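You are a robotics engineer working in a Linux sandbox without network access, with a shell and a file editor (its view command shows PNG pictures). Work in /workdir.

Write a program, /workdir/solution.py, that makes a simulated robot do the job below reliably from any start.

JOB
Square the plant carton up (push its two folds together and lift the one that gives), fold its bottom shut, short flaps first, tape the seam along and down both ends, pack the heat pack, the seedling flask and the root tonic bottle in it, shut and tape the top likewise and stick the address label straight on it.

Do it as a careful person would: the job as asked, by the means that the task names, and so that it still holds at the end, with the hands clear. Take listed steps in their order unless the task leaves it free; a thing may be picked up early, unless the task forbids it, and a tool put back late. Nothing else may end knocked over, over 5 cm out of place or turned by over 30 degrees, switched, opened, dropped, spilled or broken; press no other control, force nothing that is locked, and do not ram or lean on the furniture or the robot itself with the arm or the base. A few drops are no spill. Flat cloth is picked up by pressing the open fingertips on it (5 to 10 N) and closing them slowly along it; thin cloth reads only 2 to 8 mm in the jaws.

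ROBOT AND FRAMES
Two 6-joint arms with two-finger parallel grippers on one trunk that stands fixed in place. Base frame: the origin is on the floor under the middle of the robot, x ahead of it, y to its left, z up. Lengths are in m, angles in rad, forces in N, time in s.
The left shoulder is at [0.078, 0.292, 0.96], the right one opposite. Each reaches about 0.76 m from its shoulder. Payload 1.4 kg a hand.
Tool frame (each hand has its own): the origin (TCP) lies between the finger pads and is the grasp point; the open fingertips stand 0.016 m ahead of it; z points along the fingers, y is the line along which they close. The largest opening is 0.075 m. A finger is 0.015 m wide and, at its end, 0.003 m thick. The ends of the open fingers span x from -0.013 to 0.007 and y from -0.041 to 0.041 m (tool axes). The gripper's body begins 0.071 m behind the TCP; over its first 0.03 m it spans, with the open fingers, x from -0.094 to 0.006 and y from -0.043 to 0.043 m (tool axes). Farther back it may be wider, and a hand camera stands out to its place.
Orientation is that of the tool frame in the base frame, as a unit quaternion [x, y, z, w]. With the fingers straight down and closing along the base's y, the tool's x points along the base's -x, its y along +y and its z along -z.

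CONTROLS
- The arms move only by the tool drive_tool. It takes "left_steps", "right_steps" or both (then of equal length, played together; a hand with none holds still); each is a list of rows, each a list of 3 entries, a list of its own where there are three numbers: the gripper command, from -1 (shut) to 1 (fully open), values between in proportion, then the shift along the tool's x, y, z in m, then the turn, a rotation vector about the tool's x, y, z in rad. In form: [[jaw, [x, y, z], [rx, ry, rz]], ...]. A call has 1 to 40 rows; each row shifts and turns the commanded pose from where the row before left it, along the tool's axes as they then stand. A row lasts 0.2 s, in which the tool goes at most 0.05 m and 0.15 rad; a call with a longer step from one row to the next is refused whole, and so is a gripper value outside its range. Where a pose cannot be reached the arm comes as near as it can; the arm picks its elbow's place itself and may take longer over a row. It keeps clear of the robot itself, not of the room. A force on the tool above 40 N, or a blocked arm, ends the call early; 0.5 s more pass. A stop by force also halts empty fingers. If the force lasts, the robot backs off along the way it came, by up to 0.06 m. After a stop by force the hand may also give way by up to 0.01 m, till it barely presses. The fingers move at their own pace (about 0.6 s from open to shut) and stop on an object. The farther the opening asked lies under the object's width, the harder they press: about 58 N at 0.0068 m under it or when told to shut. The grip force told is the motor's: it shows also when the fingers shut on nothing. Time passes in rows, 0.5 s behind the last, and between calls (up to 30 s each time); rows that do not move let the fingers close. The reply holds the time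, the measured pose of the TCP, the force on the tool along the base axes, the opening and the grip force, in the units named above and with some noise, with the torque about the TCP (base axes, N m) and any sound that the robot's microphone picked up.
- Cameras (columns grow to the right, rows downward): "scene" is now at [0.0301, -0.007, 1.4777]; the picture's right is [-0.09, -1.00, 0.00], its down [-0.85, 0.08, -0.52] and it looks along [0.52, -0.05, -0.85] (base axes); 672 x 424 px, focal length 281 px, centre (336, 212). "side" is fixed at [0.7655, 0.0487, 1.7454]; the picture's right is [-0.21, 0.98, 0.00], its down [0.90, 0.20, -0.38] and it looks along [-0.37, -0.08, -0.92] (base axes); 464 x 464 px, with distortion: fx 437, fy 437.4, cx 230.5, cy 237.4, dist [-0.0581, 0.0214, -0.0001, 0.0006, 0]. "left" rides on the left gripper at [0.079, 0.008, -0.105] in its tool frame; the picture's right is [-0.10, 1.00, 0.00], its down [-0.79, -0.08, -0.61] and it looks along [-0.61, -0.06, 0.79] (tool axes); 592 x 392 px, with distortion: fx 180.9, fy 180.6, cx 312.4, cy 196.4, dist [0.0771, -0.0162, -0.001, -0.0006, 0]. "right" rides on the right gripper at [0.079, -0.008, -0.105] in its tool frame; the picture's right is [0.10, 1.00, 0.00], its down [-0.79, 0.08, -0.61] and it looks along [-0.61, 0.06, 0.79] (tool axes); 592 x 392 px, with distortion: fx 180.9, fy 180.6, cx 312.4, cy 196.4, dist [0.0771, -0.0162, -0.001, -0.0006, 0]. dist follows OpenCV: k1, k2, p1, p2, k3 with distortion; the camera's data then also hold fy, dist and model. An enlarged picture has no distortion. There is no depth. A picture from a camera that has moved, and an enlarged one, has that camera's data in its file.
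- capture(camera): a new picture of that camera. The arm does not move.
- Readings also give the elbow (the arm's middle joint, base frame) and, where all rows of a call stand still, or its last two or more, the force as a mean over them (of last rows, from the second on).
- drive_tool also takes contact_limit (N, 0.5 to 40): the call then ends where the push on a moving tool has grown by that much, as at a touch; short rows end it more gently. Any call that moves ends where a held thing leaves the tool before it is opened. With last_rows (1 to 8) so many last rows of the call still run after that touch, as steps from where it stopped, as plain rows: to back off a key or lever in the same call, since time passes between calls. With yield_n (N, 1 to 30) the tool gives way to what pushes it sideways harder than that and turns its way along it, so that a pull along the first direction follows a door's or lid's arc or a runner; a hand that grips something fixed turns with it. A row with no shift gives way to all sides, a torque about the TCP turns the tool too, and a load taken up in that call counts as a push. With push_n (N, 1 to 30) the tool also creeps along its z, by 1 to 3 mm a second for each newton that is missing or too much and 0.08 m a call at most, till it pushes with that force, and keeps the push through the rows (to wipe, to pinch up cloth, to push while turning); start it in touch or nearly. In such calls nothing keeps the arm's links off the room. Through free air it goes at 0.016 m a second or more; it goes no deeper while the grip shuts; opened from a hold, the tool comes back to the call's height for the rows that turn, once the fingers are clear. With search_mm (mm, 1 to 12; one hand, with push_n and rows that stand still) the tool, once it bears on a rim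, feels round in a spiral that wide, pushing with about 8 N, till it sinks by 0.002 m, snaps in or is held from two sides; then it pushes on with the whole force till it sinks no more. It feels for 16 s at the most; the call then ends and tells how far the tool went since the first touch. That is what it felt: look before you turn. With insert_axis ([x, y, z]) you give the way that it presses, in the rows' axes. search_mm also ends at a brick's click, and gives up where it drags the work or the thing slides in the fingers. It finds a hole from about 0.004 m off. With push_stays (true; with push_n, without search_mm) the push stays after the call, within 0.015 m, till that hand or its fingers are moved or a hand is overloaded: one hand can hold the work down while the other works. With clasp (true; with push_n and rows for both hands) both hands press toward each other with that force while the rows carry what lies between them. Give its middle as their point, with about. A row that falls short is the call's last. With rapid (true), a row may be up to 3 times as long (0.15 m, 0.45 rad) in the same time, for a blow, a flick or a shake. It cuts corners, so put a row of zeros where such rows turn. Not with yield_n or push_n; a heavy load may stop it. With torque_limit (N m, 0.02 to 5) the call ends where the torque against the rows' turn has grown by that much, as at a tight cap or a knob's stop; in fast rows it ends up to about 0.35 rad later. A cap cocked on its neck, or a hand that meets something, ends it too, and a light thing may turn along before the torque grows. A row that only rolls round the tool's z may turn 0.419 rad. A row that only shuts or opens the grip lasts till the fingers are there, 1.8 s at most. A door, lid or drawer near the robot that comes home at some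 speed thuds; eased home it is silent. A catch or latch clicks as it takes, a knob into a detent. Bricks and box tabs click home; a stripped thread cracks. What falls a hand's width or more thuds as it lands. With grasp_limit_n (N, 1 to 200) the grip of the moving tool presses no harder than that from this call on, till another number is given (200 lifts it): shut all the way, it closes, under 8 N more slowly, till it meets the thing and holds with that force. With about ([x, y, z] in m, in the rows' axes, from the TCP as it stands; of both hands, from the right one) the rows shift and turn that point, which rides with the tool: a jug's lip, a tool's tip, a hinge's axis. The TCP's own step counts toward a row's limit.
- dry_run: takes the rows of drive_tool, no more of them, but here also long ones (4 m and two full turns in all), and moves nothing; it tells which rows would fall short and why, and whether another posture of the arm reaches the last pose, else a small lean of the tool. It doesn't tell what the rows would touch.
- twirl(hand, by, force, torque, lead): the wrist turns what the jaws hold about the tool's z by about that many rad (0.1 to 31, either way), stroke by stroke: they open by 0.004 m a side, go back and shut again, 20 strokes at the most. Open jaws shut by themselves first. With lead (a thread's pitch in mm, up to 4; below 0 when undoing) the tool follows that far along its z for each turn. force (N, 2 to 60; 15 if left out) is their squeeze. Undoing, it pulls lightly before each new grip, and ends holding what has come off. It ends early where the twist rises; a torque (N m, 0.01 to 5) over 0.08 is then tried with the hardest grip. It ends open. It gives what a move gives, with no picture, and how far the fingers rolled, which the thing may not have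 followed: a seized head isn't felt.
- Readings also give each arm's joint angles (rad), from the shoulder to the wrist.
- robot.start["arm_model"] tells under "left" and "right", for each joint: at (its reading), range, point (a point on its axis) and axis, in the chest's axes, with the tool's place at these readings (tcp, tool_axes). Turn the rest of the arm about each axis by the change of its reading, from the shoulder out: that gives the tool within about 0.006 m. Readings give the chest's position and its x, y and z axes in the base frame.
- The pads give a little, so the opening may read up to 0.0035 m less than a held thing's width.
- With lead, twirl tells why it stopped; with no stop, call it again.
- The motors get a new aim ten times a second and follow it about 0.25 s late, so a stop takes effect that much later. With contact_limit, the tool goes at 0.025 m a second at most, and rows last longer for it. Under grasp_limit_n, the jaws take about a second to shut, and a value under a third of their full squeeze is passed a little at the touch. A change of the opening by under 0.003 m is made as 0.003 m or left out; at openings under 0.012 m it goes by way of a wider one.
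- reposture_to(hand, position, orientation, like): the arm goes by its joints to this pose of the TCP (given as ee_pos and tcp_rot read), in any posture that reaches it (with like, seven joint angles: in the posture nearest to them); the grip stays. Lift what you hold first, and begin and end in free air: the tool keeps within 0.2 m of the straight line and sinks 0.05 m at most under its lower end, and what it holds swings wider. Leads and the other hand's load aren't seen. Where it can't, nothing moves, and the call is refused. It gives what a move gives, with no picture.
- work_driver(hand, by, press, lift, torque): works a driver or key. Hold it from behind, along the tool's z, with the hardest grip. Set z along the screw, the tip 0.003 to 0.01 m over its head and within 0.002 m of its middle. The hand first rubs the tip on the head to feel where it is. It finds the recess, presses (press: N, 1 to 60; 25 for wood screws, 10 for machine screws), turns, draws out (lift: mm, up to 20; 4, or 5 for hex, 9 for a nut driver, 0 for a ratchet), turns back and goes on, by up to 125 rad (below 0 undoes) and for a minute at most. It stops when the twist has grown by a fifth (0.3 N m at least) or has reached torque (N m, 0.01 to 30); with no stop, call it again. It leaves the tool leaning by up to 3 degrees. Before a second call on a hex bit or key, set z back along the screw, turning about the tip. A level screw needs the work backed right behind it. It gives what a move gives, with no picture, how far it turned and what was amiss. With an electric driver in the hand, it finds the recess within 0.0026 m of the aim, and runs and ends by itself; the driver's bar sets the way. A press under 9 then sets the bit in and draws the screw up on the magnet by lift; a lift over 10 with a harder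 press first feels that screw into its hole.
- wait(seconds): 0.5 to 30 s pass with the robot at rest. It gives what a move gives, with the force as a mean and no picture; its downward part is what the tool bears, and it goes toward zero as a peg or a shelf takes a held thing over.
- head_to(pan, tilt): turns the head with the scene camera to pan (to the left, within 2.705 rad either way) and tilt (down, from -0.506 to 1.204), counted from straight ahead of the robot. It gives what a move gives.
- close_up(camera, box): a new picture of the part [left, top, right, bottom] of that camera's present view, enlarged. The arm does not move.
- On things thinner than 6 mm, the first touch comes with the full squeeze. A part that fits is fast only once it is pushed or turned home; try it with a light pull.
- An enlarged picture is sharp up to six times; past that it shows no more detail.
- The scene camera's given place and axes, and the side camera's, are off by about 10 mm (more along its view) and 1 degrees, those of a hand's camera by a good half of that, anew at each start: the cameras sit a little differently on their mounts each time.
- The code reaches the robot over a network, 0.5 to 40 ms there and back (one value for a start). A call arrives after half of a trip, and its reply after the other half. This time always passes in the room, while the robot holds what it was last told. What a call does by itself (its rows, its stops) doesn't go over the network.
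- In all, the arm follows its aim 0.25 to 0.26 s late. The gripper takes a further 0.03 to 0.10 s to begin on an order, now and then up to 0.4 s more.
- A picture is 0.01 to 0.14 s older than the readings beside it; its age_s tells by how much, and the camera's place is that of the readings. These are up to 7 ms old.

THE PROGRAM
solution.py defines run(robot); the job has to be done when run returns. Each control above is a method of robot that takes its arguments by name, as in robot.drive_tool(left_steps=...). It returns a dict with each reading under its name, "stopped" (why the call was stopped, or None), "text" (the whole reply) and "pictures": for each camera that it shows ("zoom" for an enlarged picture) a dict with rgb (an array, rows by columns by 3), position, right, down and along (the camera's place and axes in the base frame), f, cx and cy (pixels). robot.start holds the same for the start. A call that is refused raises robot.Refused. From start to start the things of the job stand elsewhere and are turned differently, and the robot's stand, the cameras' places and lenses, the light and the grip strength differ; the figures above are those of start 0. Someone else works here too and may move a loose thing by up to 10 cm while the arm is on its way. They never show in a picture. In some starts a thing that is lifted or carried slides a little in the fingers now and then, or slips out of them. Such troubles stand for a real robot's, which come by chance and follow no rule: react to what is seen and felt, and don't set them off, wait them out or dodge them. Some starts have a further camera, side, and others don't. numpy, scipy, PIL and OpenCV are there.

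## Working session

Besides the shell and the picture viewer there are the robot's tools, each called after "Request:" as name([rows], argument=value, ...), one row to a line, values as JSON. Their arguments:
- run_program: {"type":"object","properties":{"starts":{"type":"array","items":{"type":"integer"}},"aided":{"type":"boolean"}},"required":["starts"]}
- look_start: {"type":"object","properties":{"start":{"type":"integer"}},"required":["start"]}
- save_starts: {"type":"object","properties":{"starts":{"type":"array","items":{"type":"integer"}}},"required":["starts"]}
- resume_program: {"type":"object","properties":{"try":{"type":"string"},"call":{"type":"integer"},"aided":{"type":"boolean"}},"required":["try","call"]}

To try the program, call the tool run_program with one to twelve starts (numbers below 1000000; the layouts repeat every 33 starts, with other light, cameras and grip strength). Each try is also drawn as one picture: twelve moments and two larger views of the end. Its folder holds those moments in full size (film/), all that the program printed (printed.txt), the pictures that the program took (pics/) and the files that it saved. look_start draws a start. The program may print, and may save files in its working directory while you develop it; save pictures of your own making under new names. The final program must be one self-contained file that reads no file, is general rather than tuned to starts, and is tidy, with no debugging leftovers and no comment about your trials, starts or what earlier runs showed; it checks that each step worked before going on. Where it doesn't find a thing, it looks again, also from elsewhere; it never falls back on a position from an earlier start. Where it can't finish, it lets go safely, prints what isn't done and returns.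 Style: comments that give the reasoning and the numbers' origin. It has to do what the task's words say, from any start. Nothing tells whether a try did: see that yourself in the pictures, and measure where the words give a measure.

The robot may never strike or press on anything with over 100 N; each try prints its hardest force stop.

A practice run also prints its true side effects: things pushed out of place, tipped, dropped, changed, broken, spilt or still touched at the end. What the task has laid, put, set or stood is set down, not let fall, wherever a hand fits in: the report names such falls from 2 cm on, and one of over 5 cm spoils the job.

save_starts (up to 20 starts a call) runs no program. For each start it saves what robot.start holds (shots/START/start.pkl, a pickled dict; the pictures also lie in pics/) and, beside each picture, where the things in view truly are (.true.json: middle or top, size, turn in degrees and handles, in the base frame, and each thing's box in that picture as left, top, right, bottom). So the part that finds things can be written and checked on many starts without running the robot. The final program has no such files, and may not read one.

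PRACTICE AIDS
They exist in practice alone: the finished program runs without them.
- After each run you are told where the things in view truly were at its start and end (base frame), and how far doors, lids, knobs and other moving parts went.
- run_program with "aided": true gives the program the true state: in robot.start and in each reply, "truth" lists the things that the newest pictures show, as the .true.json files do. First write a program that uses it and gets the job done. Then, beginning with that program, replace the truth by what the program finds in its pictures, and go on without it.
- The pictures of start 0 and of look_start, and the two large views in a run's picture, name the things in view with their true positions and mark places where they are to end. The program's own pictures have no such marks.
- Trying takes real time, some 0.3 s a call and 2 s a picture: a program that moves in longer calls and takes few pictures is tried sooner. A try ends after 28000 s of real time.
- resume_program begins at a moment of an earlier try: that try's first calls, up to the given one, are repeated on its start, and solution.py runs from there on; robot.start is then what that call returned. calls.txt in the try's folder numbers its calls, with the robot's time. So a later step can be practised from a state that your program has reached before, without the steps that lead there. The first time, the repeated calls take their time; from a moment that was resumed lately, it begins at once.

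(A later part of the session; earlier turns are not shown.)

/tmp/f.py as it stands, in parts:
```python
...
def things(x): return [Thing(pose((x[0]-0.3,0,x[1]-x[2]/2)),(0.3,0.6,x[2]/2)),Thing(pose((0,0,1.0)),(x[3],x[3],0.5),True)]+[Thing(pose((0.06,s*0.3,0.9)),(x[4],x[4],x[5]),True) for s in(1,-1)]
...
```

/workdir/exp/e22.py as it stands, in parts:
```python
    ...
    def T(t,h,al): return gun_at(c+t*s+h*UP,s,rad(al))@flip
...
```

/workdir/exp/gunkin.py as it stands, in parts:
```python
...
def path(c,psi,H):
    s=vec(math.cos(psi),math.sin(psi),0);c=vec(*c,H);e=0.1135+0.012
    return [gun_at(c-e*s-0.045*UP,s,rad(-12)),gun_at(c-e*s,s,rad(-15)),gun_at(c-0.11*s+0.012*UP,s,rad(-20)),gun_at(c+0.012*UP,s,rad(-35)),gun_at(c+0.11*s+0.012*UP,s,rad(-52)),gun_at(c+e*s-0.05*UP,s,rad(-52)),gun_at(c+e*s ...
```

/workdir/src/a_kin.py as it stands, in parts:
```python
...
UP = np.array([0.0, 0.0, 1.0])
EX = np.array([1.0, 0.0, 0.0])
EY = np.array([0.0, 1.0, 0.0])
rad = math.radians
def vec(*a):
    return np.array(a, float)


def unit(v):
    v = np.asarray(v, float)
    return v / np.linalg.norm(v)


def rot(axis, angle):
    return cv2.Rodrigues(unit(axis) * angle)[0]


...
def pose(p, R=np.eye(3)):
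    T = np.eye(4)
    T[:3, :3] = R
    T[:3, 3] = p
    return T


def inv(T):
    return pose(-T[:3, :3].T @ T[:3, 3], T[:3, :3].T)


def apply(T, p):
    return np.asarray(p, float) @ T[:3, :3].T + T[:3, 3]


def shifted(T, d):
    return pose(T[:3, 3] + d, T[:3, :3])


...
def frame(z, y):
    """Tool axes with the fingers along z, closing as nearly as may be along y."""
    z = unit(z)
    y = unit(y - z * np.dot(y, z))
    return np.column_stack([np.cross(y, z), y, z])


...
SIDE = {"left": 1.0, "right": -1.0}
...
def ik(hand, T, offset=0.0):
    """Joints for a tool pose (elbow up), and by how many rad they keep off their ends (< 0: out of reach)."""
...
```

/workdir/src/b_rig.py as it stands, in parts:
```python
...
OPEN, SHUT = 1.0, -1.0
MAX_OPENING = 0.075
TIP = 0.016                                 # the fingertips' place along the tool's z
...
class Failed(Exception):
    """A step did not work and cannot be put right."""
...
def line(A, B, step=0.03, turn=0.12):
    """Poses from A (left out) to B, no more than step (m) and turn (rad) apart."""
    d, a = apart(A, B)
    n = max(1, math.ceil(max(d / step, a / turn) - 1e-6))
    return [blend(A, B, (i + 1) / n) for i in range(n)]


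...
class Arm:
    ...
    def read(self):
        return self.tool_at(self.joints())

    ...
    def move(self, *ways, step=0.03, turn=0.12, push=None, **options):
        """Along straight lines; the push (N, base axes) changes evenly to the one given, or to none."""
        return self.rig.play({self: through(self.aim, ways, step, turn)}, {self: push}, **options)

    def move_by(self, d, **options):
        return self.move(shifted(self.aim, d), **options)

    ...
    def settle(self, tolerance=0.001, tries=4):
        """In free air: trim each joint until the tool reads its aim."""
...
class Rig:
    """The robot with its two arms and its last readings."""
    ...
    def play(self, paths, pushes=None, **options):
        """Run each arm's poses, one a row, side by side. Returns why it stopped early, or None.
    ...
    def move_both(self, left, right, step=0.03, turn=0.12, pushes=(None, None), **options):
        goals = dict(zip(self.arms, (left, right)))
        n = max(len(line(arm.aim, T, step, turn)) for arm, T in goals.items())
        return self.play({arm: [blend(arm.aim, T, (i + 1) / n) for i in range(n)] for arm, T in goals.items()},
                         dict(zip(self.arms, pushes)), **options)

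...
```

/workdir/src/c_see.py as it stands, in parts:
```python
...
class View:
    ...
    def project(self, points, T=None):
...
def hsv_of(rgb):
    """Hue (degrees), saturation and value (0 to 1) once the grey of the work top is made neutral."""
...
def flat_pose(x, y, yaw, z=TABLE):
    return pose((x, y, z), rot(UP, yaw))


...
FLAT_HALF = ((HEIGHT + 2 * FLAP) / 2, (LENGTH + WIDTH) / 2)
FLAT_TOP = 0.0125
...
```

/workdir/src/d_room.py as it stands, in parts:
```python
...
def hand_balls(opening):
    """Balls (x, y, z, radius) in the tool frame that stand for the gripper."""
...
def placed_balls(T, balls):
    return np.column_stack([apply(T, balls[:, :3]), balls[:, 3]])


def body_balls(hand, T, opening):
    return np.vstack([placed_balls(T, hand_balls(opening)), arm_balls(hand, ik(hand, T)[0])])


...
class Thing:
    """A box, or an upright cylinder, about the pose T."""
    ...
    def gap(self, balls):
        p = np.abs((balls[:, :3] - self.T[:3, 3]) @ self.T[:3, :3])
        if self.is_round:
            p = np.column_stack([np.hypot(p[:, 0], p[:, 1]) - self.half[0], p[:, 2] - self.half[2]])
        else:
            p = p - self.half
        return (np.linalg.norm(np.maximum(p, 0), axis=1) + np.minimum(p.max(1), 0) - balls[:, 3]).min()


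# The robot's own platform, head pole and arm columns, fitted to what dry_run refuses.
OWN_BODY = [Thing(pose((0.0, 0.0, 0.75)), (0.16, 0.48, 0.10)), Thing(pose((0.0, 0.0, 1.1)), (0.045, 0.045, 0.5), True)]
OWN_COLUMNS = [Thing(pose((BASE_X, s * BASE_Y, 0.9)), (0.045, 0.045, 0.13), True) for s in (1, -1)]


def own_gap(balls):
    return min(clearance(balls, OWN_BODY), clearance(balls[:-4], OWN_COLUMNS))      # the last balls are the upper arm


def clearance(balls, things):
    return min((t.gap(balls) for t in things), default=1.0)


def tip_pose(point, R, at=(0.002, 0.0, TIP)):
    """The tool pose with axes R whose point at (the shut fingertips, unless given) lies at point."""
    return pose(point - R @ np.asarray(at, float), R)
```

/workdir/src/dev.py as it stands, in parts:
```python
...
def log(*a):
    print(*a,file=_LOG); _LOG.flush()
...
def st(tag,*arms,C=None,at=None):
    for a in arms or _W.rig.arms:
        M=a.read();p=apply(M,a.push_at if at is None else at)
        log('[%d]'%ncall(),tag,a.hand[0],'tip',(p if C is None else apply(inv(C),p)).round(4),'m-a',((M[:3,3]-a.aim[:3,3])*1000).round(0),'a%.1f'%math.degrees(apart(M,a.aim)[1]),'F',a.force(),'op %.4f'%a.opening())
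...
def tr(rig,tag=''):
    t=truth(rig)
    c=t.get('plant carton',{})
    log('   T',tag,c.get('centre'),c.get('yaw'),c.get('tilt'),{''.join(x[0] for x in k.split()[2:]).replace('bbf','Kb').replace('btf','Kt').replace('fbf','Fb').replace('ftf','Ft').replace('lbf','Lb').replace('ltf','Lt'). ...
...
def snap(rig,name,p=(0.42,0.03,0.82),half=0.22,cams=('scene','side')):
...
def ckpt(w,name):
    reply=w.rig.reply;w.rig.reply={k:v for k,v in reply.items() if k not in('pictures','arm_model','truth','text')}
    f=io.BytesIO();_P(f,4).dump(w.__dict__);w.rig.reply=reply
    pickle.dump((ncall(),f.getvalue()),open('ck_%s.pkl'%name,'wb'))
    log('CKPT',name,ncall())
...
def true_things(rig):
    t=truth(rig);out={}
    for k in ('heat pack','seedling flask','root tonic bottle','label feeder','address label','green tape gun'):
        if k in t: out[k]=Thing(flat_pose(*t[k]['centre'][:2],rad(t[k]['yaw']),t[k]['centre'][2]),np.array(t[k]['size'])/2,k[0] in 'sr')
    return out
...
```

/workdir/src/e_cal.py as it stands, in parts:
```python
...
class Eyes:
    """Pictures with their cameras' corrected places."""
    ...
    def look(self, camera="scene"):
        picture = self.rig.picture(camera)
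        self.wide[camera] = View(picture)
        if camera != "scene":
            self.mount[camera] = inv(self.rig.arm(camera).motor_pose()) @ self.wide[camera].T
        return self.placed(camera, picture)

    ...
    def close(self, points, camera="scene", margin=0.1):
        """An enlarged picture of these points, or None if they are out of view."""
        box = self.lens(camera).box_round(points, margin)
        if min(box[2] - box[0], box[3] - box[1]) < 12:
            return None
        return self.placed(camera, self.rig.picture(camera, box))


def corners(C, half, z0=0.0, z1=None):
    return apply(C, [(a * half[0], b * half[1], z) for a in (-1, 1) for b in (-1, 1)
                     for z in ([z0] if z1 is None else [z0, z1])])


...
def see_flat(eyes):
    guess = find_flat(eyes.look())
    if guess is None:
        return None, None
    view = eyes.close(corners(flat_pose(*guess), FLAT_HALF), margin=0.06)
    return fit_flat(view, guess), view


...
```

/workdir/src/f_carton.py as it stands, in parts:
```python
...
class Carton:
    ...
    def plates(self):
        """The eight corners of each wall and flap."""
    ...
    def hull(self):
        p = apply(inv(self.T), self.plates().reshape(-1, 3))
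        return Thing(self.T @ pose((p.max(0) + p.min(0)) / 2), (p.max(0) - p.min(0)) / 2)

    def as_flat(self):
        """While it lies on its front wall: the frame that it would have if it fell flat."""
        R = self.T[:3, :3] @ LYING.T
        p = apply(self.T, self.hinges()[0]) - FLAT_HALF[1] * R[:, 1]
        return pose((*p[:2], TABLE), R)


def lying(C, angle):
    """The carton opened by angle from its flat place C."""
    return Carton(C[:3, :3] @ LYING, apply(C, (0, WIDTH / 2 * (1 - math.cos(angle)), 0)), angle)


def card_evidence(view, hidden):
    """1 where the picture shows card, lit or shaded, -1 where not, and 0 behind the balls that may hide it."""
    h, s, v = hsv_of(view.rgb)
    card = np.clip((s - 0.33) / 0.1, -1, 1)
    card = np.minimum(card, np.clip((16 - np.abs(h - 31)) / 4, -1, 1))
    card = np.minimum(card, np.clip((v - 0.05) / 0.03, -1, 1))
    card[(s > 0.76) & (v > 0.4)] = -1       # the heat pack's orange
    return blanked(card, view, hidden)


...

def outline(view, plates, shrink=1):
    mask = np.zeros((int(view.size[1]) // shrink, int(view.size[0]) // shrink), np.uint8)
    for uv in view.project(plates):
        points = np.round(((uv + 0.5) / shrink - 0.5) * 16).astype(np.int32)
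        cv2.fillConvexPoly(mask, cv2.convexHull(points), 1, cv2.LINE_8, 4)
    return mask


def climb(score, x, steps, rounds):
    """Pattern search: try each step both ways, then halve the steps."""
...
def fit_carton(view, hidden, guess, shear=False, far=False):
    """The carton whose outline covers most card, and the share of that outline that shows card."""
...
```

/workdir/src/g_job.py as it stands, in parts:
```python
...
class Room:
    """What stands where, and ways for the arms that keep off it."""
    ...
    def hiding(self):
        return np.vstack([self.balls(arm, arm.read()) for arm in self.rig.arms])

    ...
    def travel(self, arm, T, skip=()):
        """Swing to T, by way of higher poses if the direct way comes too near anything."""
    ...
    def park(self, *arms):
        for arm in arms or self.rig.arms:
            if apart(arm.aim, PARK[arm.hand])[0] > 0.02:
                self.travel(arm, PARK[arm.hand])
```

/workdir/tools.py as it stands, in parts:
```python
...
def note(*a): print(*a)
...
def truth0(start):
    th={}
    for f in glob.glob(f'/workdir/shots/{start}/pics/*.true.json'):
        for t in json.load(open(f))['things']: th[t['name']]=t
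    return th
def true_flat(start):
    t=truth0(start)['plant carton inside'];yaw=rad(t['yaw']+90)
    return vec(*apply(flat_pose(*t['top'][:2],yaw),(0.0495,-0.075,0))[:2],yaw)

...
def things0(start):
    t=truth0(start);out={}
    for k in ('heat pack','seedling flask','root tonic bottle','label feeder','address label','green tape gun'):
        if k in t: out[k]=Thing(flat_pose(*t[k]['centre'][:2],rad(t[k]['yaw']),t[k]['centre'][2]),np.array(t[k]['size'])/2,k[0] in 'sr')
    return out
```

View /tmp/a.png

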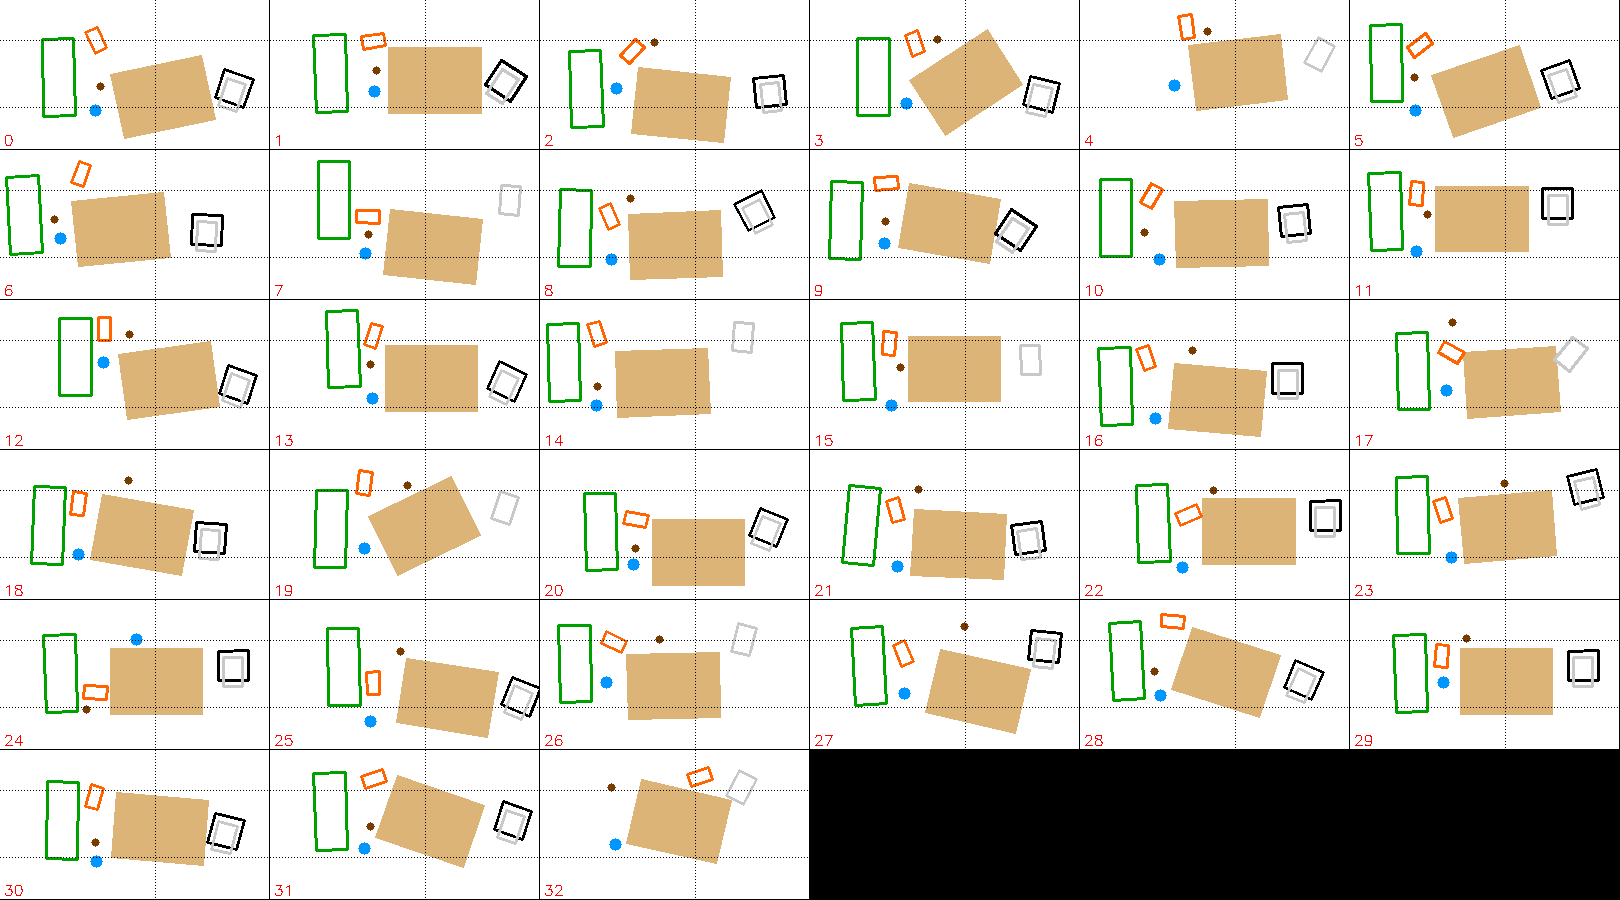

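```bash
cd /workdir; python3 - <<'E'
import re
s=open('src/f_carton.py').read()
a=s.index('def card_evidence');b=s.index('def outline')
s=s[:a]+'''def covered(view, balls, margin):
    """The pixels that these balls may hide."""
    mask = np.zeros(view.rgb.shape[:2], np.uint8)
    depth = apply(inv(view.T), balls[:, :3])[:, 2]
    for uv, d, r in zip(view.project(balls[:, :3]), depth, balls[:, 3]):
        if d > 0.02 and np.abs(uv).max() < 5000:
            cv2.circle(mask, (int(uv[0]), int(uv[1])), int(view.f[0] * (r + margin) / d), 1, -1)
    return mask > 0


def card_evidence(view, arms):
    """1 where the picture shows card, lit or shaded, -1 where not, and 0 where an arm may hide it."""
    h, s, v = hsv_of(view.rgb)
    card = np.clip((s - 0.33) / 0.1, -1, 1)
    card = np.minimum(card, np.clip((16 - np.abs(h - 31)) / 4, -1, 1))
    card = np.minimum(card, np.clip((v - 0.05) / 0.03, -1, 1))
    card[(s > 0.76) & (v > 0.4)] = -1       # the heat pack's orange
    card[covered(view, arms, 0.03) & (card < 0)] = 0
    return card


'''+s[b:]
open('src/f_carton.py','w').write(s)
s=open('src/d_room.py').read()
s=s.replace('''        return (np.linalg.norm(np.maximum(p, 0), axis=1) + np.minimum(p.max(1), 0) - balls[:, 3]).min()
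''','''        return (np.linalg.norm(np.maximum(p, 0), axis=1) + np.minimum(p.max(1), 0) - balls[:, 3]).min()

    def footprint(self):
        """Balls along its outline, at half its height."""
        if self.is_round:
            return np.array([[*self.T[:3, 3], self.half[0]]])
        s = np.linspace(-1, 1, 9)
        return placed_balls(self.T, np.array([(a, b, 0, 0) for a in s for b in s if 1 in (abs(a), abs(b))]) * (*self.half, 0))
''')
open('src/d_room.py','w').write(s)
E
cat > src/h_square.py <<'E'


# ------------------------------------------------------------ squaring it up

ITEMS = ("flask", "bottle", "heat pack")
FLAT_ANGLE = rad(2)
ENTRY_X = 0.374         # from here on the left wrist clears the platform with the fingers as low as 33 degrees
FAR_LIMIT = 0.645       # the leaflet's foot begins behind this
SPRING_BACK = rad(48)   # a crease springs back this far from wherever it was bent to
TIP_MIDDLE = vec(0.002, 0, TIP)


class Squaring(Room):
    """The steps that turn the flat carton into a square tube."""

    def set_carton(self, carton):
        self.carton = carton
        self.things["carton"] = carton.hull()

    def see_carton(self, guess=None, shear=False):
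        """Find the carton near where it should be, or failing that farther off. Returns how far off it was."""
        guess = guess or self.carton
        for far in (False, True):
            view = self.eyes.close(guess.plates().reshape(-1, 3), margin=0.45 if far else 0.2)
            carton, fill = fit_carton(view, self.hiding(), guess, shear, far)
            off = np.abs(carton.plates() - guess.plates()).max()
            note("carton", far, carton.T[:3, 3], math.degrees(carton.angle), "fill %.3f off %.4f" % (fill, off))
            if fill > 0.9 and (far or off < 0.04):
                self.set_carton(carton)
                return off
        raise Failed("the carton is not to be seen")

    def flat_goal(self, now):
        """Where the flat carton leaves room for both hands, with the way there pushing least aside."""
        prints = {name: t.footprint() for name, t in self.things.items() if name != "carton"}
        far = max(FAR_LIMIT, corners(flat_pose(*now), FLAT_HALF)[:, 0].max())

        def cost(goal):
            total = 0.02 * abs(goal[2] - 0.05) + 0.05 * np.linalg.norm(goal[:2] - now[:2])
            total += 5 * max(0, ENTRY_X - (goal[0] - FLAT_HALF[0] * math.cos(goal[2])))
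            total += 5 * max(0, corners(flat_pose(*goal), FLAT_HALF)[:, 0].max() - far)
            for s in (0.25, 0.5, 0.75, 1.0):
                sheet = Thing(flat_pose(*(now + s * (goal - now))), (*FLAT_HALF, 1.0))
                for name, balls in prints.items():
                    gap = sheet.gap(balls)
                    total += (0.3 if name in ITEMS else 5) * max(0, 0.012 - gap)
                    if name == "feeder" and s == 1:
                        total += 0.3 * max(0, 0.06 - gap)       # the right finger has to get in between
            return -total

        steps = np.diag((0.02, 0.02, 0.1))
        return max((climb(cost, (max(now[0], 0.505), now[1], yaw), steps, 4) for yaw in (0.05, now[2])), key=lambda r: r[1])[0]

    def slide_flat(self, goal):
        """Both hands press their shut fingertips on the flat carton and draw it along."""
        now, left, right = self.carton.as_flat(), self.rig.left, self.rig.right
        way = line(now, flat_pose(*goal), 0.012, 0.05)
        holds = {}
        for arm, y in ((left, 0.135), (right, -0.025)):
            arm.jaw, arm.push_at = SHUT, TIP_MIDDLE
            point = vec(-0.07, y, FLAT_TOP - 0.003 * (arm is left))
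            R = rot(UP, -0.55 * SIDE[arm.hand]) @ rot(EY, -0.4) @ frame(-UP, EY)
            holds[arm] = [tip_pose(apply(C, point), R) for C in [now] + way]
            self.travel(arm, shifted(holds[arm][0], 0.06 * UP))
        if self.see_carton() > 0.015:
            return
        self.rig.move_both(holds[left][0], holds[right][0], step=0.02)
        self.rig.move_both(holds[left][0], holds[right][0], pushes=(-6 * UP, -6 * UP))
        drag = 2 * unit(way[-1][:3, 3] - now[:3, 3]) - 6 * UP
        self.rig.play({arm: path[1:] for arm, path in holds.items()}, {arm: [drag] * len(way) for arm in holds})
        self.rig.move_both(left.aim, right.aim)
        self.rig.move_both(shifted(left.aim, 0.06 * UP), shifted(right.aim, 0.06 * UP))
        self.set_carton(lying(way[-1], FLAT_ANGLE))

    def lay_flat_carton(self):
        for _ in range(3):
            self.park()
            now = see_flat(self.eyes)[0]
            if now is None:
                raise Failed("the flat carton is not to be seen")
            self.set_carton(lying(flat_pose(*now), FLAT_ANGLE))
            goal = self.flat_goal(now)
            note("flat", now, goal)
            if np.all(np.abs(goal - now) < (0.006, 0.015, 0.08)):
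                return
            self.slide_flat(goal)
        self.park()
        self.see_carton()
E
cat > src/x_job.py <<'E'


class Job(Squaring):
    def __init__(self, robot):
        self.rig = Rig(robot)
        self.eyes = Eyes(self.rig)
        Room.__init__(self, self.rig)
E
cat >> src/dev.py <<'E'
def cheat(w,off=(0.006,0.003)):
    if not hasattr(w,'things'): Room.__init__(w,w.rig)
    w.eyes.look()
    names={'heat pack':'heat pack','seedling flask':'flask','root tonic bottle':'bottle','label feeder':'feeder','address label':'label','green tape gun':'gun'}
    for k,t in true_things(w.rig).items():
        t.T[:2,3]+=off;w.things[names[k]]=t
    if 'label' in w.things:
        l=w.things.pop('label');w.things['feeder']=Thing(pose(l.T[:3,3]*(1,1,0)+(0,0,0.7775),l.T[:3,:3])@pose((0,0.012,0)),(0.06,0.072,0.0375))
    log({k:t.T[:3,3].round(3).tolist() for k,t in w.things.items()})
E
cat > exp/e23.py <<'E'
def main(w):
    rig,eyes=w.rig,w.eyes
    L,R=rig.arms
    cheat(w)
    w.lay_flat_carton();snap(rig,'laid');tr(rig)
    ckpt(w,'laid')
E
python3 - <<'E'
exec(open('/workdir/tools.py').read())
for s in (0,1,5):
    t=truth0(s);f=t['label feeder'];l=t['address label'];F=flat_pose(*f['centre'][:2],rad(f['yaw']));print(f['size'],f['yaw'],l['yaw'],apply(inv(F),l['centre']))
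E
./mk exp/e23.py 17 cal
```

```text
[0.12, 0.118, 0.075] -109.0 -109.0 [ 0.0002 -0.0253  0.075 ]
[0.12, 0.118, 0.075] -123.0 -123.0 [ 0.0002 -0.0261  0.075 ]
[0.12, 0.118, 0.075] -71.0 -71.0 [-0.0006 -0.0262  0.075 ]
resume try runs/017_start17 call 45
```

Request:
resume_program(try="runs/017_start17", call=45, aided=true)

```text
start 17: the program ran to its end; ended at 121 s after 30 calls; force stops 0; side effects: none; picture: runs/029_start17/film.png
truly, at the start (base frame, m): plant carton middle [0.467, 0.049, 0.742], turned -86.0 degrees; heat pack middle [0.593, 0.217, 0.751], turned 60.0 degrees; plant carton inside top [0.418, 0.046, 0.818], turned -86.0 degrees; seedling flask middle [0.442, 0.234, 0.779], turned 173.0 degrees; root tonic bottle middle [0.711, 0.214, 0.781], turned 143.0 degrees; address label middle [0.585, -0.263, 0.815], turned -128.0 degrees; plant carton back bottom flap middle [0.383, -0.106, 0.751], turned to 0.0 degrees (shut 90.0, open 0.0); plant carton front bottom flap middle [0.374, 0.044, 0.742], turned to 0.0 degrees (shut 90.0, open 0.0); plant carton left bottom flap middle [0.375, 0.079, 0.748], turned to 0.0 degrees (shut 90.0, open 0.0); plant carton back wall middle [0.477, -0.1, 0.751], turned to 178.0 degrees (shut 90.0, open 0.0); plant carton left wall middle [0.465, 0.085, 0.748], turned to 2.0 degrees (shut 90.0, open 0.0); plant carton back top flap middle [0.57, -0.094, 0.751], turned to 0.0 degrees (shut 90.0, open 0.0); plant carton front top flap middle [0.561, 0.055, 0.742], turned to 0.0 degrees (shut 90.0, open 0.0); plant carton left top flap middle [0.555, 0.09, 0.748], turned to 0.0 degrees (shut 90.0, open 0.0); green tape gun middle [0.517, 0.37, 0.769], turned 1.0 degrees
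truly, at the end (base frame, m): plant carton middle [0.499, 0.093, 0.742], turned -89.0 degrees; heat pack middle [0.609, 0.312, 0.751], turned 91.0 degrees; plant carton inside top [0.449, 0.092, 0.819], turned -89.0 degrees; seedling flask middle [0.452, 0.301, 0.779], turned -165.0 degrees; root tonic bottle middle [0.711, 0.214, 0.781], turned 143.0 degrees; address label middle [0.585, -0.263, 0.815], turned -128.0 degrees; pot deck middle [0.518, -0.595, 0.754], turned -2.0 degrees; green tape gun middle [0.518, 0.385, 0.769], turned 16.0 degrees; parts block middle [0.408, -0.82, 0.748], turned -90.0 degrees; level float middle [0.408, -0.863, 0.789], turned -90.0 degrees
truly, parts that move: plant carton back bottom flap turns from 90 (shut) to 0 (open) degrees: 0 at the start, 0 to 0.5 on the way, 0.5 at the end; plant carton front bottom flap turns from 90 (shut) to 0 (open) degrees: 0 at the start, 0 to 0 on the way, 0 at the end; plant carton left bottom flap turns from 90 (shut) to 0 (open) degrees: 0 at the start, 0 to 0.4 on the way, 0.4 at the end; plant carton back wall turns from 90 (shut) to 0 (open) degrees: 178 at the start, 178 to 178 on the way, 178 at the end; plant carton left wall turns from 90 (shut) to 0 (open) degrees: 2 at the start, 2 to 2 on the way, 2 at the end; plant carton back top flap turns from 90 (shut) to 0 (open) degrees: 0 at the start, 0 to 0 on the way, 0 at the end; plant carton front top flap turns from 90 (shut) to 0 (open) degrees: 0 at the start, 0 to 0.1 on the way, 0.1 at the end; plant carton left top flap turns from 90 (shut) to 0 (open) degrees: 0 at the start, -0.1 to 0 on the way, -0.1 at the end
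```

```bash
cd /workdir; R=$(./last); cat $R/log.txt | cut -c1-220; ./mont 1 900 $R/s_*.png
```

```text
{'heat pack': [0.599, 0.22, 0.751], 'flask': [0.448, 0.237, 0.779], 'bottle': [0.717, 0.217, 0.781], 'gun': [0.523, 0.373, 0.769], 'feeder': [0.6, -0.267, 0.778]}
[48] flat [ 0.4784 -0.023   0.066 ] [0.505  0.1095 0.05  ]
[51] carton False [ 0.4809 -0.0236  0.7461] 2.0 fill 0.995 off 0.0025
[60] flat [ 0.5048  0.0923 -0.0485] [0.505  0.0173 0.05  ]
[63] carton False [0.5073 0.0917 0.7461] 2.0 fill 0.992 off 0.0025
[72] flat [0.5065 0.0208 0.0274] [0.5065 0.0183 0.0399]
   T  [0.499, 0.093, 0.742] -89.0 0 {}
CKPT laid 75
```

```bash
cd /workdir; python3 - <<'E'
s=open('src/h_square.py').read()
a=s.index('        prints = ');b=s.index('        steps = np.diag')
s=s[:a]+'''        prints = {name: t.footprint() for name, t in self.things.items() if name not in ("carton", "label")}
        far = max(FAR_LIMIT, corners(flat_pose(*now), FLAT_HALF)[:, 0].max())

        def gaps(place):
            return vec(*(Thing(flat_pose(*place), (*FLAT_HALF, 1.0)).gap(balls) for balls in prints.values()))

        need = np.minimum(gaps(now), 0.012)
        weight = vec(*(1 if name in ITEMS else 5 for name in prints))       # an item may be nudged along if need be
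        feeder = vec(*(name == "feeder" for name in prints))

        def cost(goal):
            way = np.array([gaps(now + s * (goal - now)) for s in (0.25, 0.5, 0.75, 1.0)])
            total = 0.02 * abs(goal[2] - 0.05) + 0.05 * np.linalg.norm(goal[:2] - now[:2])
            total += 5 * max(0, ENTRY_X - (goal[0] - FLAT_HALF[0] * math.cos(goal[2])))
            total += 5 * max(0, corners(flat_pose(*goal), FLAT_HALF)[:, 0].max() - far)
            total += weight @ np.maximum(need - way.min(0), 0)
            return -total - 0.3 * feeder @ np.maximum(0.06 - way[-1], 0)    # the right finger has to get in there

'''+s[b:]
s=s.replace("steps = np.diag((0.02, 0.02, 0.1))","steps = [(0.02, 0, 0), (0, 0.02, 0), (0, 0, 0.1), (0, 0.02, 0.1), (0, 0.02, -0.1), (0.02, 0, 0.1), (0.02, 0, -0.1)]")
open('src/h_square.py','w').write(s)
s=open('src/dev.py').read()
s=s.replace("l=w.things.pop('label');w.things['feeder']=Thing(pose(l.T[:3,3]*(1,1,0)+(0,0,0.7775),l.T[:3,:3])@pose((0,0.012,0)),(0.06,0.072,0.0375))","l=w.things['label'];w.things['feeder']=Thing(pose(l.T[:3,3]*(1,1,0)+(0,0,0.7775),l.T[:3,:3])@pose((0,0.026,0)),(0.06,0.059,0.0375))")
open('src/dev.py','w').write(s)
E
cat >> tools.py <<'E'
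def job0(start):
    w=Job.__new__(Job);names={'heat pack':'heat pack','seedling flask':'flask','root tonic bottle':'bottle','label feeder':'feeder','address label':'label','green tape gun':'gun'}
    w.things={names[k]:t for k,t in things0(start).items()}
    l=w.things['label'];w.things['feeder']=Thing(pose(l.T[:3,3]*(1,1,0)+(0,0,0.7775),l.T[:3,:3])@pose((0,0.026,0)),(0.06,0.059,0.0375))
    return w
E
python3 - <<'E'
exec(open('tools.py').read())
import time
for s in range(33):
    w=job0(s);now=true_flat(s);t=time.time();g=w.flat_goal(now)
    way=[Thing(flat_pose(*(now+k*(g-now))),(*FLAT_HALF,1)) for k in np.linspace(0,1,9)]
    print(s,now.round(2),g.round(3),' '.join('%s %.0f'%(k,1000*min(x.gap(t.footprint()) for x in way)) for k,t in w.things.items() if min(x.gap(t.footprint()) for x in way)<0.008),'| feeder %.0f'%(1000*way[-1].gap(w.things['feeder'].footprint())))
E
```

```text
0 [ 0.42 -0.03  0.21] [ 0.505  0.002 -0.038]  | feeder 60
1 [ 0.48 -0.04  0.  ] [ 0.505 -0.032 -0.05 ]  | feeder 25
2 [ 0.38  0.06 -0.1 ] [ 0.505 -0.037 -0.03 ] bottle -10 | feeder 12
3 [ 0.47 -0.    0.58] [0.498 0.007 0.338]  | feeder 31
4 [ 0.51 -0.01  0.12] [ 0.513 -0.01   0.05 ]  | feeder 76
5 [0.44 0.08 0.33] [ 0.505  0.097 -0.031]  | feeder 55
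6 [0.48 0.14 0.1 ] [0.505 0.137 0.042]  | feeder 92
7 [ 0.41 -0.03 -0.1 ] [ 0.505 -0.031  0.045]  | feeder 63
8 [0.42 0.08 0.03] [0.505 0.037 0.038] bottle 3 | feeder 12
9 [ 0.51  0.06 -0.17] [0.506 0.096 0.075] heat pack 6 feeder 3 | feeder 27
10 [0.47 0.05 0.02] [0.505 0.072 0.042]  | feeder 60
11 [0.53 0.1  0.  ] [0.526 0.095 0.   ]  | feeder 60
12 [ 0.48 -0.05  0.14] [ 0.505 -0.017  0.015] feeder 5 | feeder 50
13 [ 0.49 -0.02  0.  ] [ 0.505 -0.009  0.025]  | feeder 50
14 [0.47 0.13 0.03] [0.505 0.131 0.047]  | feeder 80
15 [0.53 0.04 0.  ] [0.523 0.045 0.012]  | feeder 60
16 [ 0.4   0.07 -0.09] [0.505 0.099 0.05 ] bottle -49 | feeder 60
17 [ 0.47 -0.03  0.07] [ 0.505 -0.02   0.05 ] heat pack -4 label -6 feeder -7 | feeder -6
18 [ 0.46  0.05 -0.17] [ 0.505  0.08  -0.025]  | feeder 53
19 [0.5  0.   0.45] [ 0.505 -0.001  0.125]  | feeder 69
20 [ 0.39 -0.01  0.  ] [ 0.505 -0.007 -0.012]  | feeder 23
21 [ 0.42  0.03 -0.05] [0.505 0.045 0.048] bottle -2 | feeder 43
22 [ 0.48 -0.05  0.  ] [ 0.505 -0.057  0.05 ] heat pack 7 bottle -8 | feeder 56
23 [ 0.49 -0.01  0.09] [ 0.505 -0.009  0.05 ]  | feeder 72
24 [ 0.48 -0.    0.  ] [ 0.505 -0.002  0.05 ] flask -14 | feeder 61
25 [ 0.41 -0.09 -0.16] [ 0.505 -0.112 -0.05 ]  | feeder 12
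26 [0.46 0.09 0.02] [0.505 0.074 0.05 ] bottle -7 | feeder 23
27 [ 0.44 -0.05 -0.23] [ 0.505 -0.008  0.048]  | feeder 62
28 [ 0.51  0.04 -0.31] [0.509 0.053 0.05 ]  | feeder 60
29 [ 0.48 -0.    0.  ] [ 0.505 -0.002  0.05 ] bottle 1 | feeder 61
30 [ 0.49 -0.02 -0.09] [ 0.505  0.014 -0.025]  | feeder 41
31 [ 0.52 -0.02 -0.33] [ 0.507 -0.019  0.05 ]  | feeder 68
32 [ 0.52  0.07 -0.23] [ 0.498  0.064 -0.339] label 7 | feeder 62
```

```bash
cd /workdir; python3 - <<'E'
s=open('src/h_square.py').read()
a=s.index('    def flat_goal');b=s.index('    def slide_flat')
s=s[:a]+'''    def flat_goal(self, now):
        """Where the flat carton leaves room for both hands, with the way there pushing least aside."""
        prints = {name: t.footprint() for name, t in self.things.items() if name not in ("carton", "label")}
        far = max(FAR_LIMIT, corners(flat_pose(*now), FLAT_HALF)[:, 0].max())
        others = [t for name, t in self.things.items() if name != "carton"]
        hand = hand_balls(MAX_OPENING)

        def gaps(place):
            return vec(*(Thing(flat_pose(*place), (*FLAT_HALF, 1.0)).gap(balls) for balls in prints.values()))

        def price(name):
            """An item behind the carton has free table behind it, so it may well be nudged along."""
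            if name not in ITEMS:
                return 5
            return 0.15 if self.things[name].T[0, 3] > 0.58 and abs(self.things[name].T[1, 3] - now[1]) < 0.19 else 1

        need, prices = np.minimum(gaps(now), 0.012), vec(*map(price, prints))

        def cost(goal):
            way = np.array([gaps(now + s * (goal - now)) for s in (0.25, 0.5, 0.75, 1.0)])
            C = flat_pose(*goal)
            room = clearance(placed_balls(lifting_pose(C, 0.0, LEANS[-1], 0.012), hand), others)
            return -(0.02 * abs(goal[2] - 0.05) + 0.05 * np.linalg.norm(goal[:2] - now[:2])
                     + 5 * max(0, ENTRY_X - (goal[0] - FLAT_HALF[0] * math.cos(goal[2])))
                     + 5 * max(0, corners(C, FLAT_HALF)[:, 0].max() - far)
                     + prices @ np.maximum(need - way.min(0), 0) + 2 * max(0, 0.01 - room) + 0.1 * max(0, 0.04 - room))

        steps = [(0.02, 0, 0), (0, 0.02, 0), (0, 0, 0.1), (0, 0.02, 0.1), (0, 0.02, -0.1), (0.02, 0, 0.1), (0.02, 0, -0.1)]
        return max((climb(cost, (max(now[0], 0.505), now[1], yaw), steps, 4) for yaw in (0.05, now[2])), key=lambda r: r[1])[0]

'''+s[b:]
s=s.replace('''TIP_MIDDLE = vec(0.002, 0, TIP)
''','''TIP_MIDDLE = vec(0.002, 0, TIP)
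OUTER_TIP = vec(0.002, -MAX_OPENING / 2, TIP)       # the tip of the right hand's right finger
LEANS = np.radians((35, 27, 20, 12))                # the more the lifting finger leans, the less it needs friction


def lifting_pose(C, angle, lean, off=0.0):
    """The right hand with its outer fingertip under the right fold, as the right wall stands at this angle."""
    point = (-0.11, -0.035 - (0.148 + off) * math.cos(angle) + 0.01 * math.tan(lean) * math.cos(angle), 0.002 + 0.14 * math.sin(angle))
    return tip_pose(apply(C, point), C[:3, :3] @ rot(EY, -0.6) @ rot(EX, lean) @ frame(-UP, EY), OUTER_TIP)
''')
open('src/h_square.py','w').write(s)
E
python3 - <<'E'
exec(open('tools.py').read())
import time
for s in range(33):
    w=job0(s);now=true_flat(s);t=time.time();g=w.flat_goal(now)
    way=[Thing(flat_pose(*(now+k*(g-now))),(*FLAT_HALF,1)) for k in np.linspace(0,1,9)]
    C=flat_pose(*g)
    print(s,g.round(3),' '.join('%s %.0f'%(k,1000*min(x.gap(t.footprint()) for x in way)) for k,t in w.things.items() if min(x.gap(t.footprint()) for x in way)<0.008),'|',
      [int(1000*clearance(body_balls('right',lifting_pose(C,0,l,0.012),0.075),w.things.values())) for l in LEANS],'m%.2f own %.0f'%(min(ik('right',lifting_pose(C,a,LEANS[-1]))[1] for a in(0,1,2)),1000*own_gap(body_balls('right',lifting_pose(C,0,LEANS[0]),0.075))))
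E
```

```text
0 [ 0.505 -0.003  0.012]  | [-3, 0, 5, 10] m0.60 own 73
1 [ 0.505 -0.034 -0.05 ]  | [2, 4, 5, 11] m0.52 own 59
2 [ 0.505 -0.002 -0.03 ] bottle -28 | [-8, -1, 4, 11] m0.58 own 64
3 [ 0.503 -0.025 -0.238] heat pack -12 bottle -36 | [2, 5, 12, 17] m0.50 own 23
4 [ 0.513 -0.01   0.05 ]  | [80, 88, 94, 102] m0.64 own 90
5 [0.505 0.092 0.012]  | [9, 20, 27, 36] m0.51 own 73
6 [0.505 0.137 0.042]  | [18, 27, 35, 45] m0.19 own 80
7 [ 0.505 -0.031  0.045]  | [88, 95, 100, 107] m0.57 own 80
8 [0.505 0.037 0.047] bottle 3 | [22, 30, 36, 44] m0.69 own 81
9 [ 0.504  0.074 -0.15 ] feeder 3 | [11, 18, 25, 32] m0.36 own 39
10 [0.505 0.082 0.042]  | [17, 25, 32, 40] m0.64 own 80
11 [0.516 0.093 0.05 ]  | [38, 46, 53, 61] m0.52 own 92
12 [ 0.505 -0.017  0.002] feeder 5 | [-3, 0, 5, 11] m0.57 own 71
13 [ 0.505 -0.012  0.038]  | [2, 4, 8, 14] m0.59 own 79
14 [0.505 0.131 0.047]  | [141, 147, 153, 159] m0.25 own 81
15 [0.516 0.042 0.05 ]  | [38, 46, 53, 61] m0.74 own 92
16 [0.505 0.109 0.038] bottle -51 | [6, 11, 18, 26] m0.41 own 79
17 [ 0.505 -0.02   0.038] heat pack -3 label -6 feeder -7 | [61, 66, 71, 76] m0.58 own 79
18 [ 0.505  0.077 -0.05 ]  | [-2, 0, 3, 9] m0.52 own 60
19 [0.505 0.004 0.05 ] bottle 7 | [68, 75, 82, 89] m0.62 own 82
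20 [ 0.505 -0.007 -0.038]  | [2, 6, 9, 14] m0.57 own 62
21 [0.505 0.048 0.01 ] bottle -8 | [-8, -2, 3, 10] m0.70 own 72
22 [ 0.505 -0.058  0.05 ] heat pack 7 bottle -8 | [16, 24, 31, 40] m0.55 own 82
23 [ 0.505 -0.009  0.05 ]  | [112, 119, 125, 132] m0.60 own 82
24 [ 0.505 -0.007  0.038] flask -14 | [17, 25, 32, 41] m0.60 own 79
25 [ 0.505 -0.017  0.043] bottle -54 | [23, 27, 33, 41] m0.59 own 80
26 [0.505 0.074 0.042] bottle -7 | [125, 132, 137, 144] m0.70 own 80
27 [ 0.505 -0.01   0.038]  | [79, 86, 91, 98] m0.60 own 79
28 [0.507 0.073 0.05 ]  | [16, 22, 30, 40] m0.72 own 83
29 [ 0.505 -0.007  0.05 ] bottle 1 | [16, 24, 31, 40] m0.61 own 82
30 [ 0.505  0.014 -0.012]  | [2, 4, 9, 14] m0.62 own 67
31 [ 0.507 -0.019  0.05 ]  | [17, 24, 31, 39] m0.60 own 84
32 [0.508 0.077 0.05 ] label -2 | [120, 126, 131, 137] m0.68 own 84
```

```bash
cd /workdir; python3 - <<'E'
s=open('src/h_square.py').read()
a=s.index('def lifting_pose');b=s.index('class Squaring')
s=s[:a]+'''def lifting_pose(C, angle, lean, off=0.0):
    """The right hand with its outer finger against the right fold, as the right wall stands at this angle.

    The fold rests on the pad at first, the tip just under it; later the tip bears on the wall's face.
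    """
    s = min(1.0, angle / rad(50))
    reach = 0.148 + off - (0.005 * math.tan(lean)) * (1 - s) - 0.008 * s
    lean += s * (LEANS[0] - lean)
    point = (-0.11, -0.035 - reach * math.cos(angle) - 0.003 * math.sin(angle), 0.002 + reach * math.sin(angle) * (1 - 0.2 * (1 - s)))
    return tip_pose(apply(C, point), C[:3, :3] @ rot(EY, -0.6 + 0.4 * s) @ rot(EX, lean) @ frame(-UP, EY), OUTER_TIP)


'''+s[b:]
s+='''
    def entering_axes(self, C):
        """The lowest way for the left fingers to point into the carton's near edge."""
        for pitch in np.radians(np.arange(32, 60, 2)):
            for heading in (0.0, 0.1, 0.2, -0.1, 0.3):
                R = rot(UP, heading) @ rot(EY, pitch) @ frame(EX, UP)
                T = tip_pose(apply(C, (-FLAT_HALF[0] - 0.006, 0, 0.005)), R, UPPER_EDGE)
                if self.gap(self.rig.left, T, ("table", "carton", "arm"), 0.0) > 0.008:
                    return R
        raise Failed("the left hand cannot get at the carton's open edge")

    def pin_lower_layer(self):
        """Work the left fingertips in between the two layers and press the lower one on the table.

        Without that the stiff creases keep the carton flat, and it would rise as one with the lifted fold.
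        """
        left, right = self.rig.arms
        C = self.carton.as_flat()
        X, Y, R = C[:3, 0], C[:3, 1], self.entering_axes(C)
        left.jaw = right.jaw = SHUT
        left.push_at, right.push_at = UPPER_EDGE, TIP_MIDDLE

        def tips(depth, z, y=0.0):
            return tip_pose(apply(C, (depth - FLAT_HALF[0], y, z)), R, UPPER_EDGE)

        steady = tip_pose(apply(C, (-0.02, -0.01, FLAT_TOP)), rot(EX, 0.5) @ rot(EY, -0.3) @ frame(-UP, EY))
        self.travel(right, shifted(steady, 0.05 * UP))
        self.travel(left, tips(-0.006, 0.05))
        if self.see_carton() > 0.006:
            return False
        right.move(steady, step=0.02)
        right.move(steady, push=-16 * UP - 2 * X)
        left.move(tips(-0.006, 0.012), step=0.015)
        left.settle(0.0007)
        left.move(tips(-0.006, 0.0055), step=0.003)
        left.settle(0.0007)
        left.move(tips(0.005, 0.008), step=0.002, push=3 * X)
        for depth, y in ((0.010, 0.02), (0.015, -0.02), (0.019, 0.02), (0.021, -0.01)):     # sawing eases the friction
            left.move(tips(depth, 0.011, y), step=0.008, push=5 * X + UP + 2 * np.sign(y) * Y)
        left.move(tips(0.021, 0.0085, 0.0), push=4 * X)
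        note("entered", apply(inv(C) @ left.read(), UPPER_EDGE))
        left.push_at = UPPER_EDGE * (1, -1, 1)
        left.move(left.read(), push=-PIN * UP)
        note("pinned", apply(inv(C) @ left.read(), left.push_at))
        right.move(right.aim)
        right.jaw = OPEN
        right.move_by(0.05 * UP)
        return True
'''
s=s.replace("LEANS =","UPPER_EDGE = vec(0.002, 0.003, TIP)                 # of the shut fingertips\nPIN = 18\nLEANS =")
open('src/h_square.py','w').write(s)
E
cat > exp/e23.py <<'E'
def main(w):
    rig,eyes=w.rig,w.eyes
    L,R=rig.arms
    cheat(w)
    w.lay_flat_carton();tr(rig)
    ckpt(w,'laid')
    log(w.pin_lower_layer());snap(rig,'pinned',cams=('scene','left'));tr(rig)
    ckpt(w,'pinned')
    C=w.carton.as_flat();Y=C[:3,1];lean=LEANS[-1];R.push_at=OUTER_TIP
    R.move(shifted(lifting_pose(C,0,lean,0.01),0.06*UP));R.move(shifted(lifting_pose(C,0,lean,0.01),0.01*UP));R.settle()
    R.move(lifting_pose(C,0,lean,0.01),step=0.004);st('down',R,C=C)
    R.move(lifting_pose(C,0,lean),step=0.003,push=6*Y);st('touch',C=C)
    for a,b in ((0,8),(8,20),(20,44),(44,80)):
        t=np.radians(np.arange(a+2,b+1,2))
        rig.play({R:[lifting_pose(C,x,lean) for x in t]},{R:[6*Y*math.cos(x)**4+3*(UP*math.cos(x)+Y*math.sin(x)) for x in t]}); st('arc%d'%b,C=C); snap(rig,'arc%d'%b,cams=('scene','left')); tr(rig)
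    ckpt(w,'a80')
E
./mk exp/e23.py 17 cal
```

```text
resume try runs/017_start17 call 45
```

Request:
resume_program(try="runs/017_start17", call=45, aided=true)

```text
start 17: the program ran to its end; ended at 149 s after 56 calls; force stops 0; side effects: mo carton front bottom is still touched; mo carton back bottom is still touched; picture: runs/030_start17/film.png
truly, at the start (base frame, m): plant carton middle [0.467, 0.049, 0.742], turned -86.0 degrees; heat pack middle [0.593, 0.217, 0.751], turned 60.0 degrees; plant carton inside top [0.418, 0.046, 0.818], turned -86.0 degrees; seedling flask middle [0.442, 0.234, 0.779], turned 173.0 degrees; root tonic bottle middle [0.711, 0.214, 0.781], turned 143.0 degrees; address label middle [0.585, -0.263, 0.815], turned -128.0 degrees; plant carton back bottom flap middle [0.383, -0.106, 0.751], turned to 0.0 degrees (shut 90.0, open 0.0); plant carton front bottom flap middle [0.374, 0.044, 0.742], turned to 0.0 degrees (shut 90.0, open 0.0); plant carton left bottom flap middle [0.375, 0.079, 0.748], turned to 0.0 degrees (shut 90.0, open 0.0); plant carton back wall middle [0.477, -0.1, 0.751], turned to 178.0 degrees (shut 90.0, open 0.0); plant carton left wall middle [0.465, 0.085, 0.748], turned to 2.0 degrees (shut 90.0, open 0.0); plant carton back top flap middle [0.57, -0.094, 0.751], turned to 0.0 degrees (shut 90.0, open 0.0); plant carton front top flap middle [0.561, 0.055, 0.742], turned to 0.0 degrees (shut 90.0, open 0.0); plant carton left top flap middle [0.555, 0.09, 0.748], turned to 0.0 degrees (shut 90.0, open 0.0); green tape gun middle [0.517, 0.37, 0.769], turned 1.0 degrees
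truly, at the end (base frame, m): plant carton middle [0.511, 0.059, 0.742], turned -87.0 degrees; heat pack middle [0.592, 0.222, 0.751], turned 59.0 degrees; plant carton inside top [0.461, 0.057, 0.819], turned -87.0 degrees; seedling flask middle [0.442, 0.234, 0.779], turned 173.0 degrees; root tonic bottle middle [0.711, 0.214, 0.781], turned 143.0 degrees; address label middle [0.585, -0.263, 0.815], turned -128.0 degrees; plant carton back bottom flap middle [0.425, -0.095, 0.752], turned to -1.2 degrees (shut 90.0, open 0.0); plant carton front bottom flap middle [0.417, 0.055, 0.742], turned to -0.0 degrees (shut 90.0, open 0.0); plant carton right bottom flap middle [0.431, -0.13, 0.744], turned to -0.1 degrees (shut 90.0, open 0.0); plant carton left bottom flap middle [0.419, 0.09, 0.748], turned to 0.3 degrees (shut 90.0, open 0.0); plant carton back wall middle [0.519, -0.09, 0.751], turned to 177.9 degrees (shut 90.0, open 0.0); plant carton left wall middle [0.509, 0.095, 0.748], turned to 2.1 degrees (shut 90.0, open 0.0); plant carton back top flap middle [0.612, -0.085, 0.751], turned to 0.0 degrees (shut 90.0, open 0.0); plant carton front top flap middle [0.605, 0.064, 0.742], turned to 0.0 degrees (shut 90.0, open 0.0); plant carton left top flap middle [0.599, 0.099, 0.748], turned to -0.0 degrees (shut 90.0, open 0.0); label feeder middle [0.605, -0.279, 0.777], turned -128.0 degrees
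truly, parts that move: plant carton back bottom flap turns from 90 (shut) to 0 (open) degrees: 0 at the start, -4.9 to 0.5 on the way, -1.2 at the end; plant carton front bottom flap turns from 90 (shut) to 0 (open) degrees: 0 at the start, 0 to 0 on the way, -0 at the end; plant carton left bottom flap turns from 90 (shut) to 0 (open) degrees: 0 at the start, 0 to 0.4 on the way, 0.3 at the end; plant carton back wall turns from 90 (shut) to 0 (open) degrees: 178 at the start, 177.9 to 178 on the way, 177.9 at the end; plant carton left wall turns from 90 (shut) to 0 (open) degrees: 2 at the start, 2 to 2.1 on the way, 2.1 at the end; plant carton back top flap turns from 90 (shut) to 0 (open) degrees: 0 at the start, 0 to 0 on the way, 0 at the end; plant carton front top flap turns from 90 (shut) to 0 (open) degrees: 0 at the start, 0 to 0 on the way, 0 at the end; plant carton left top flap turns from 90 (shut) to 0 (open) degrees: 0 at the start, 0 to 0 on the way, -0 at the end
```

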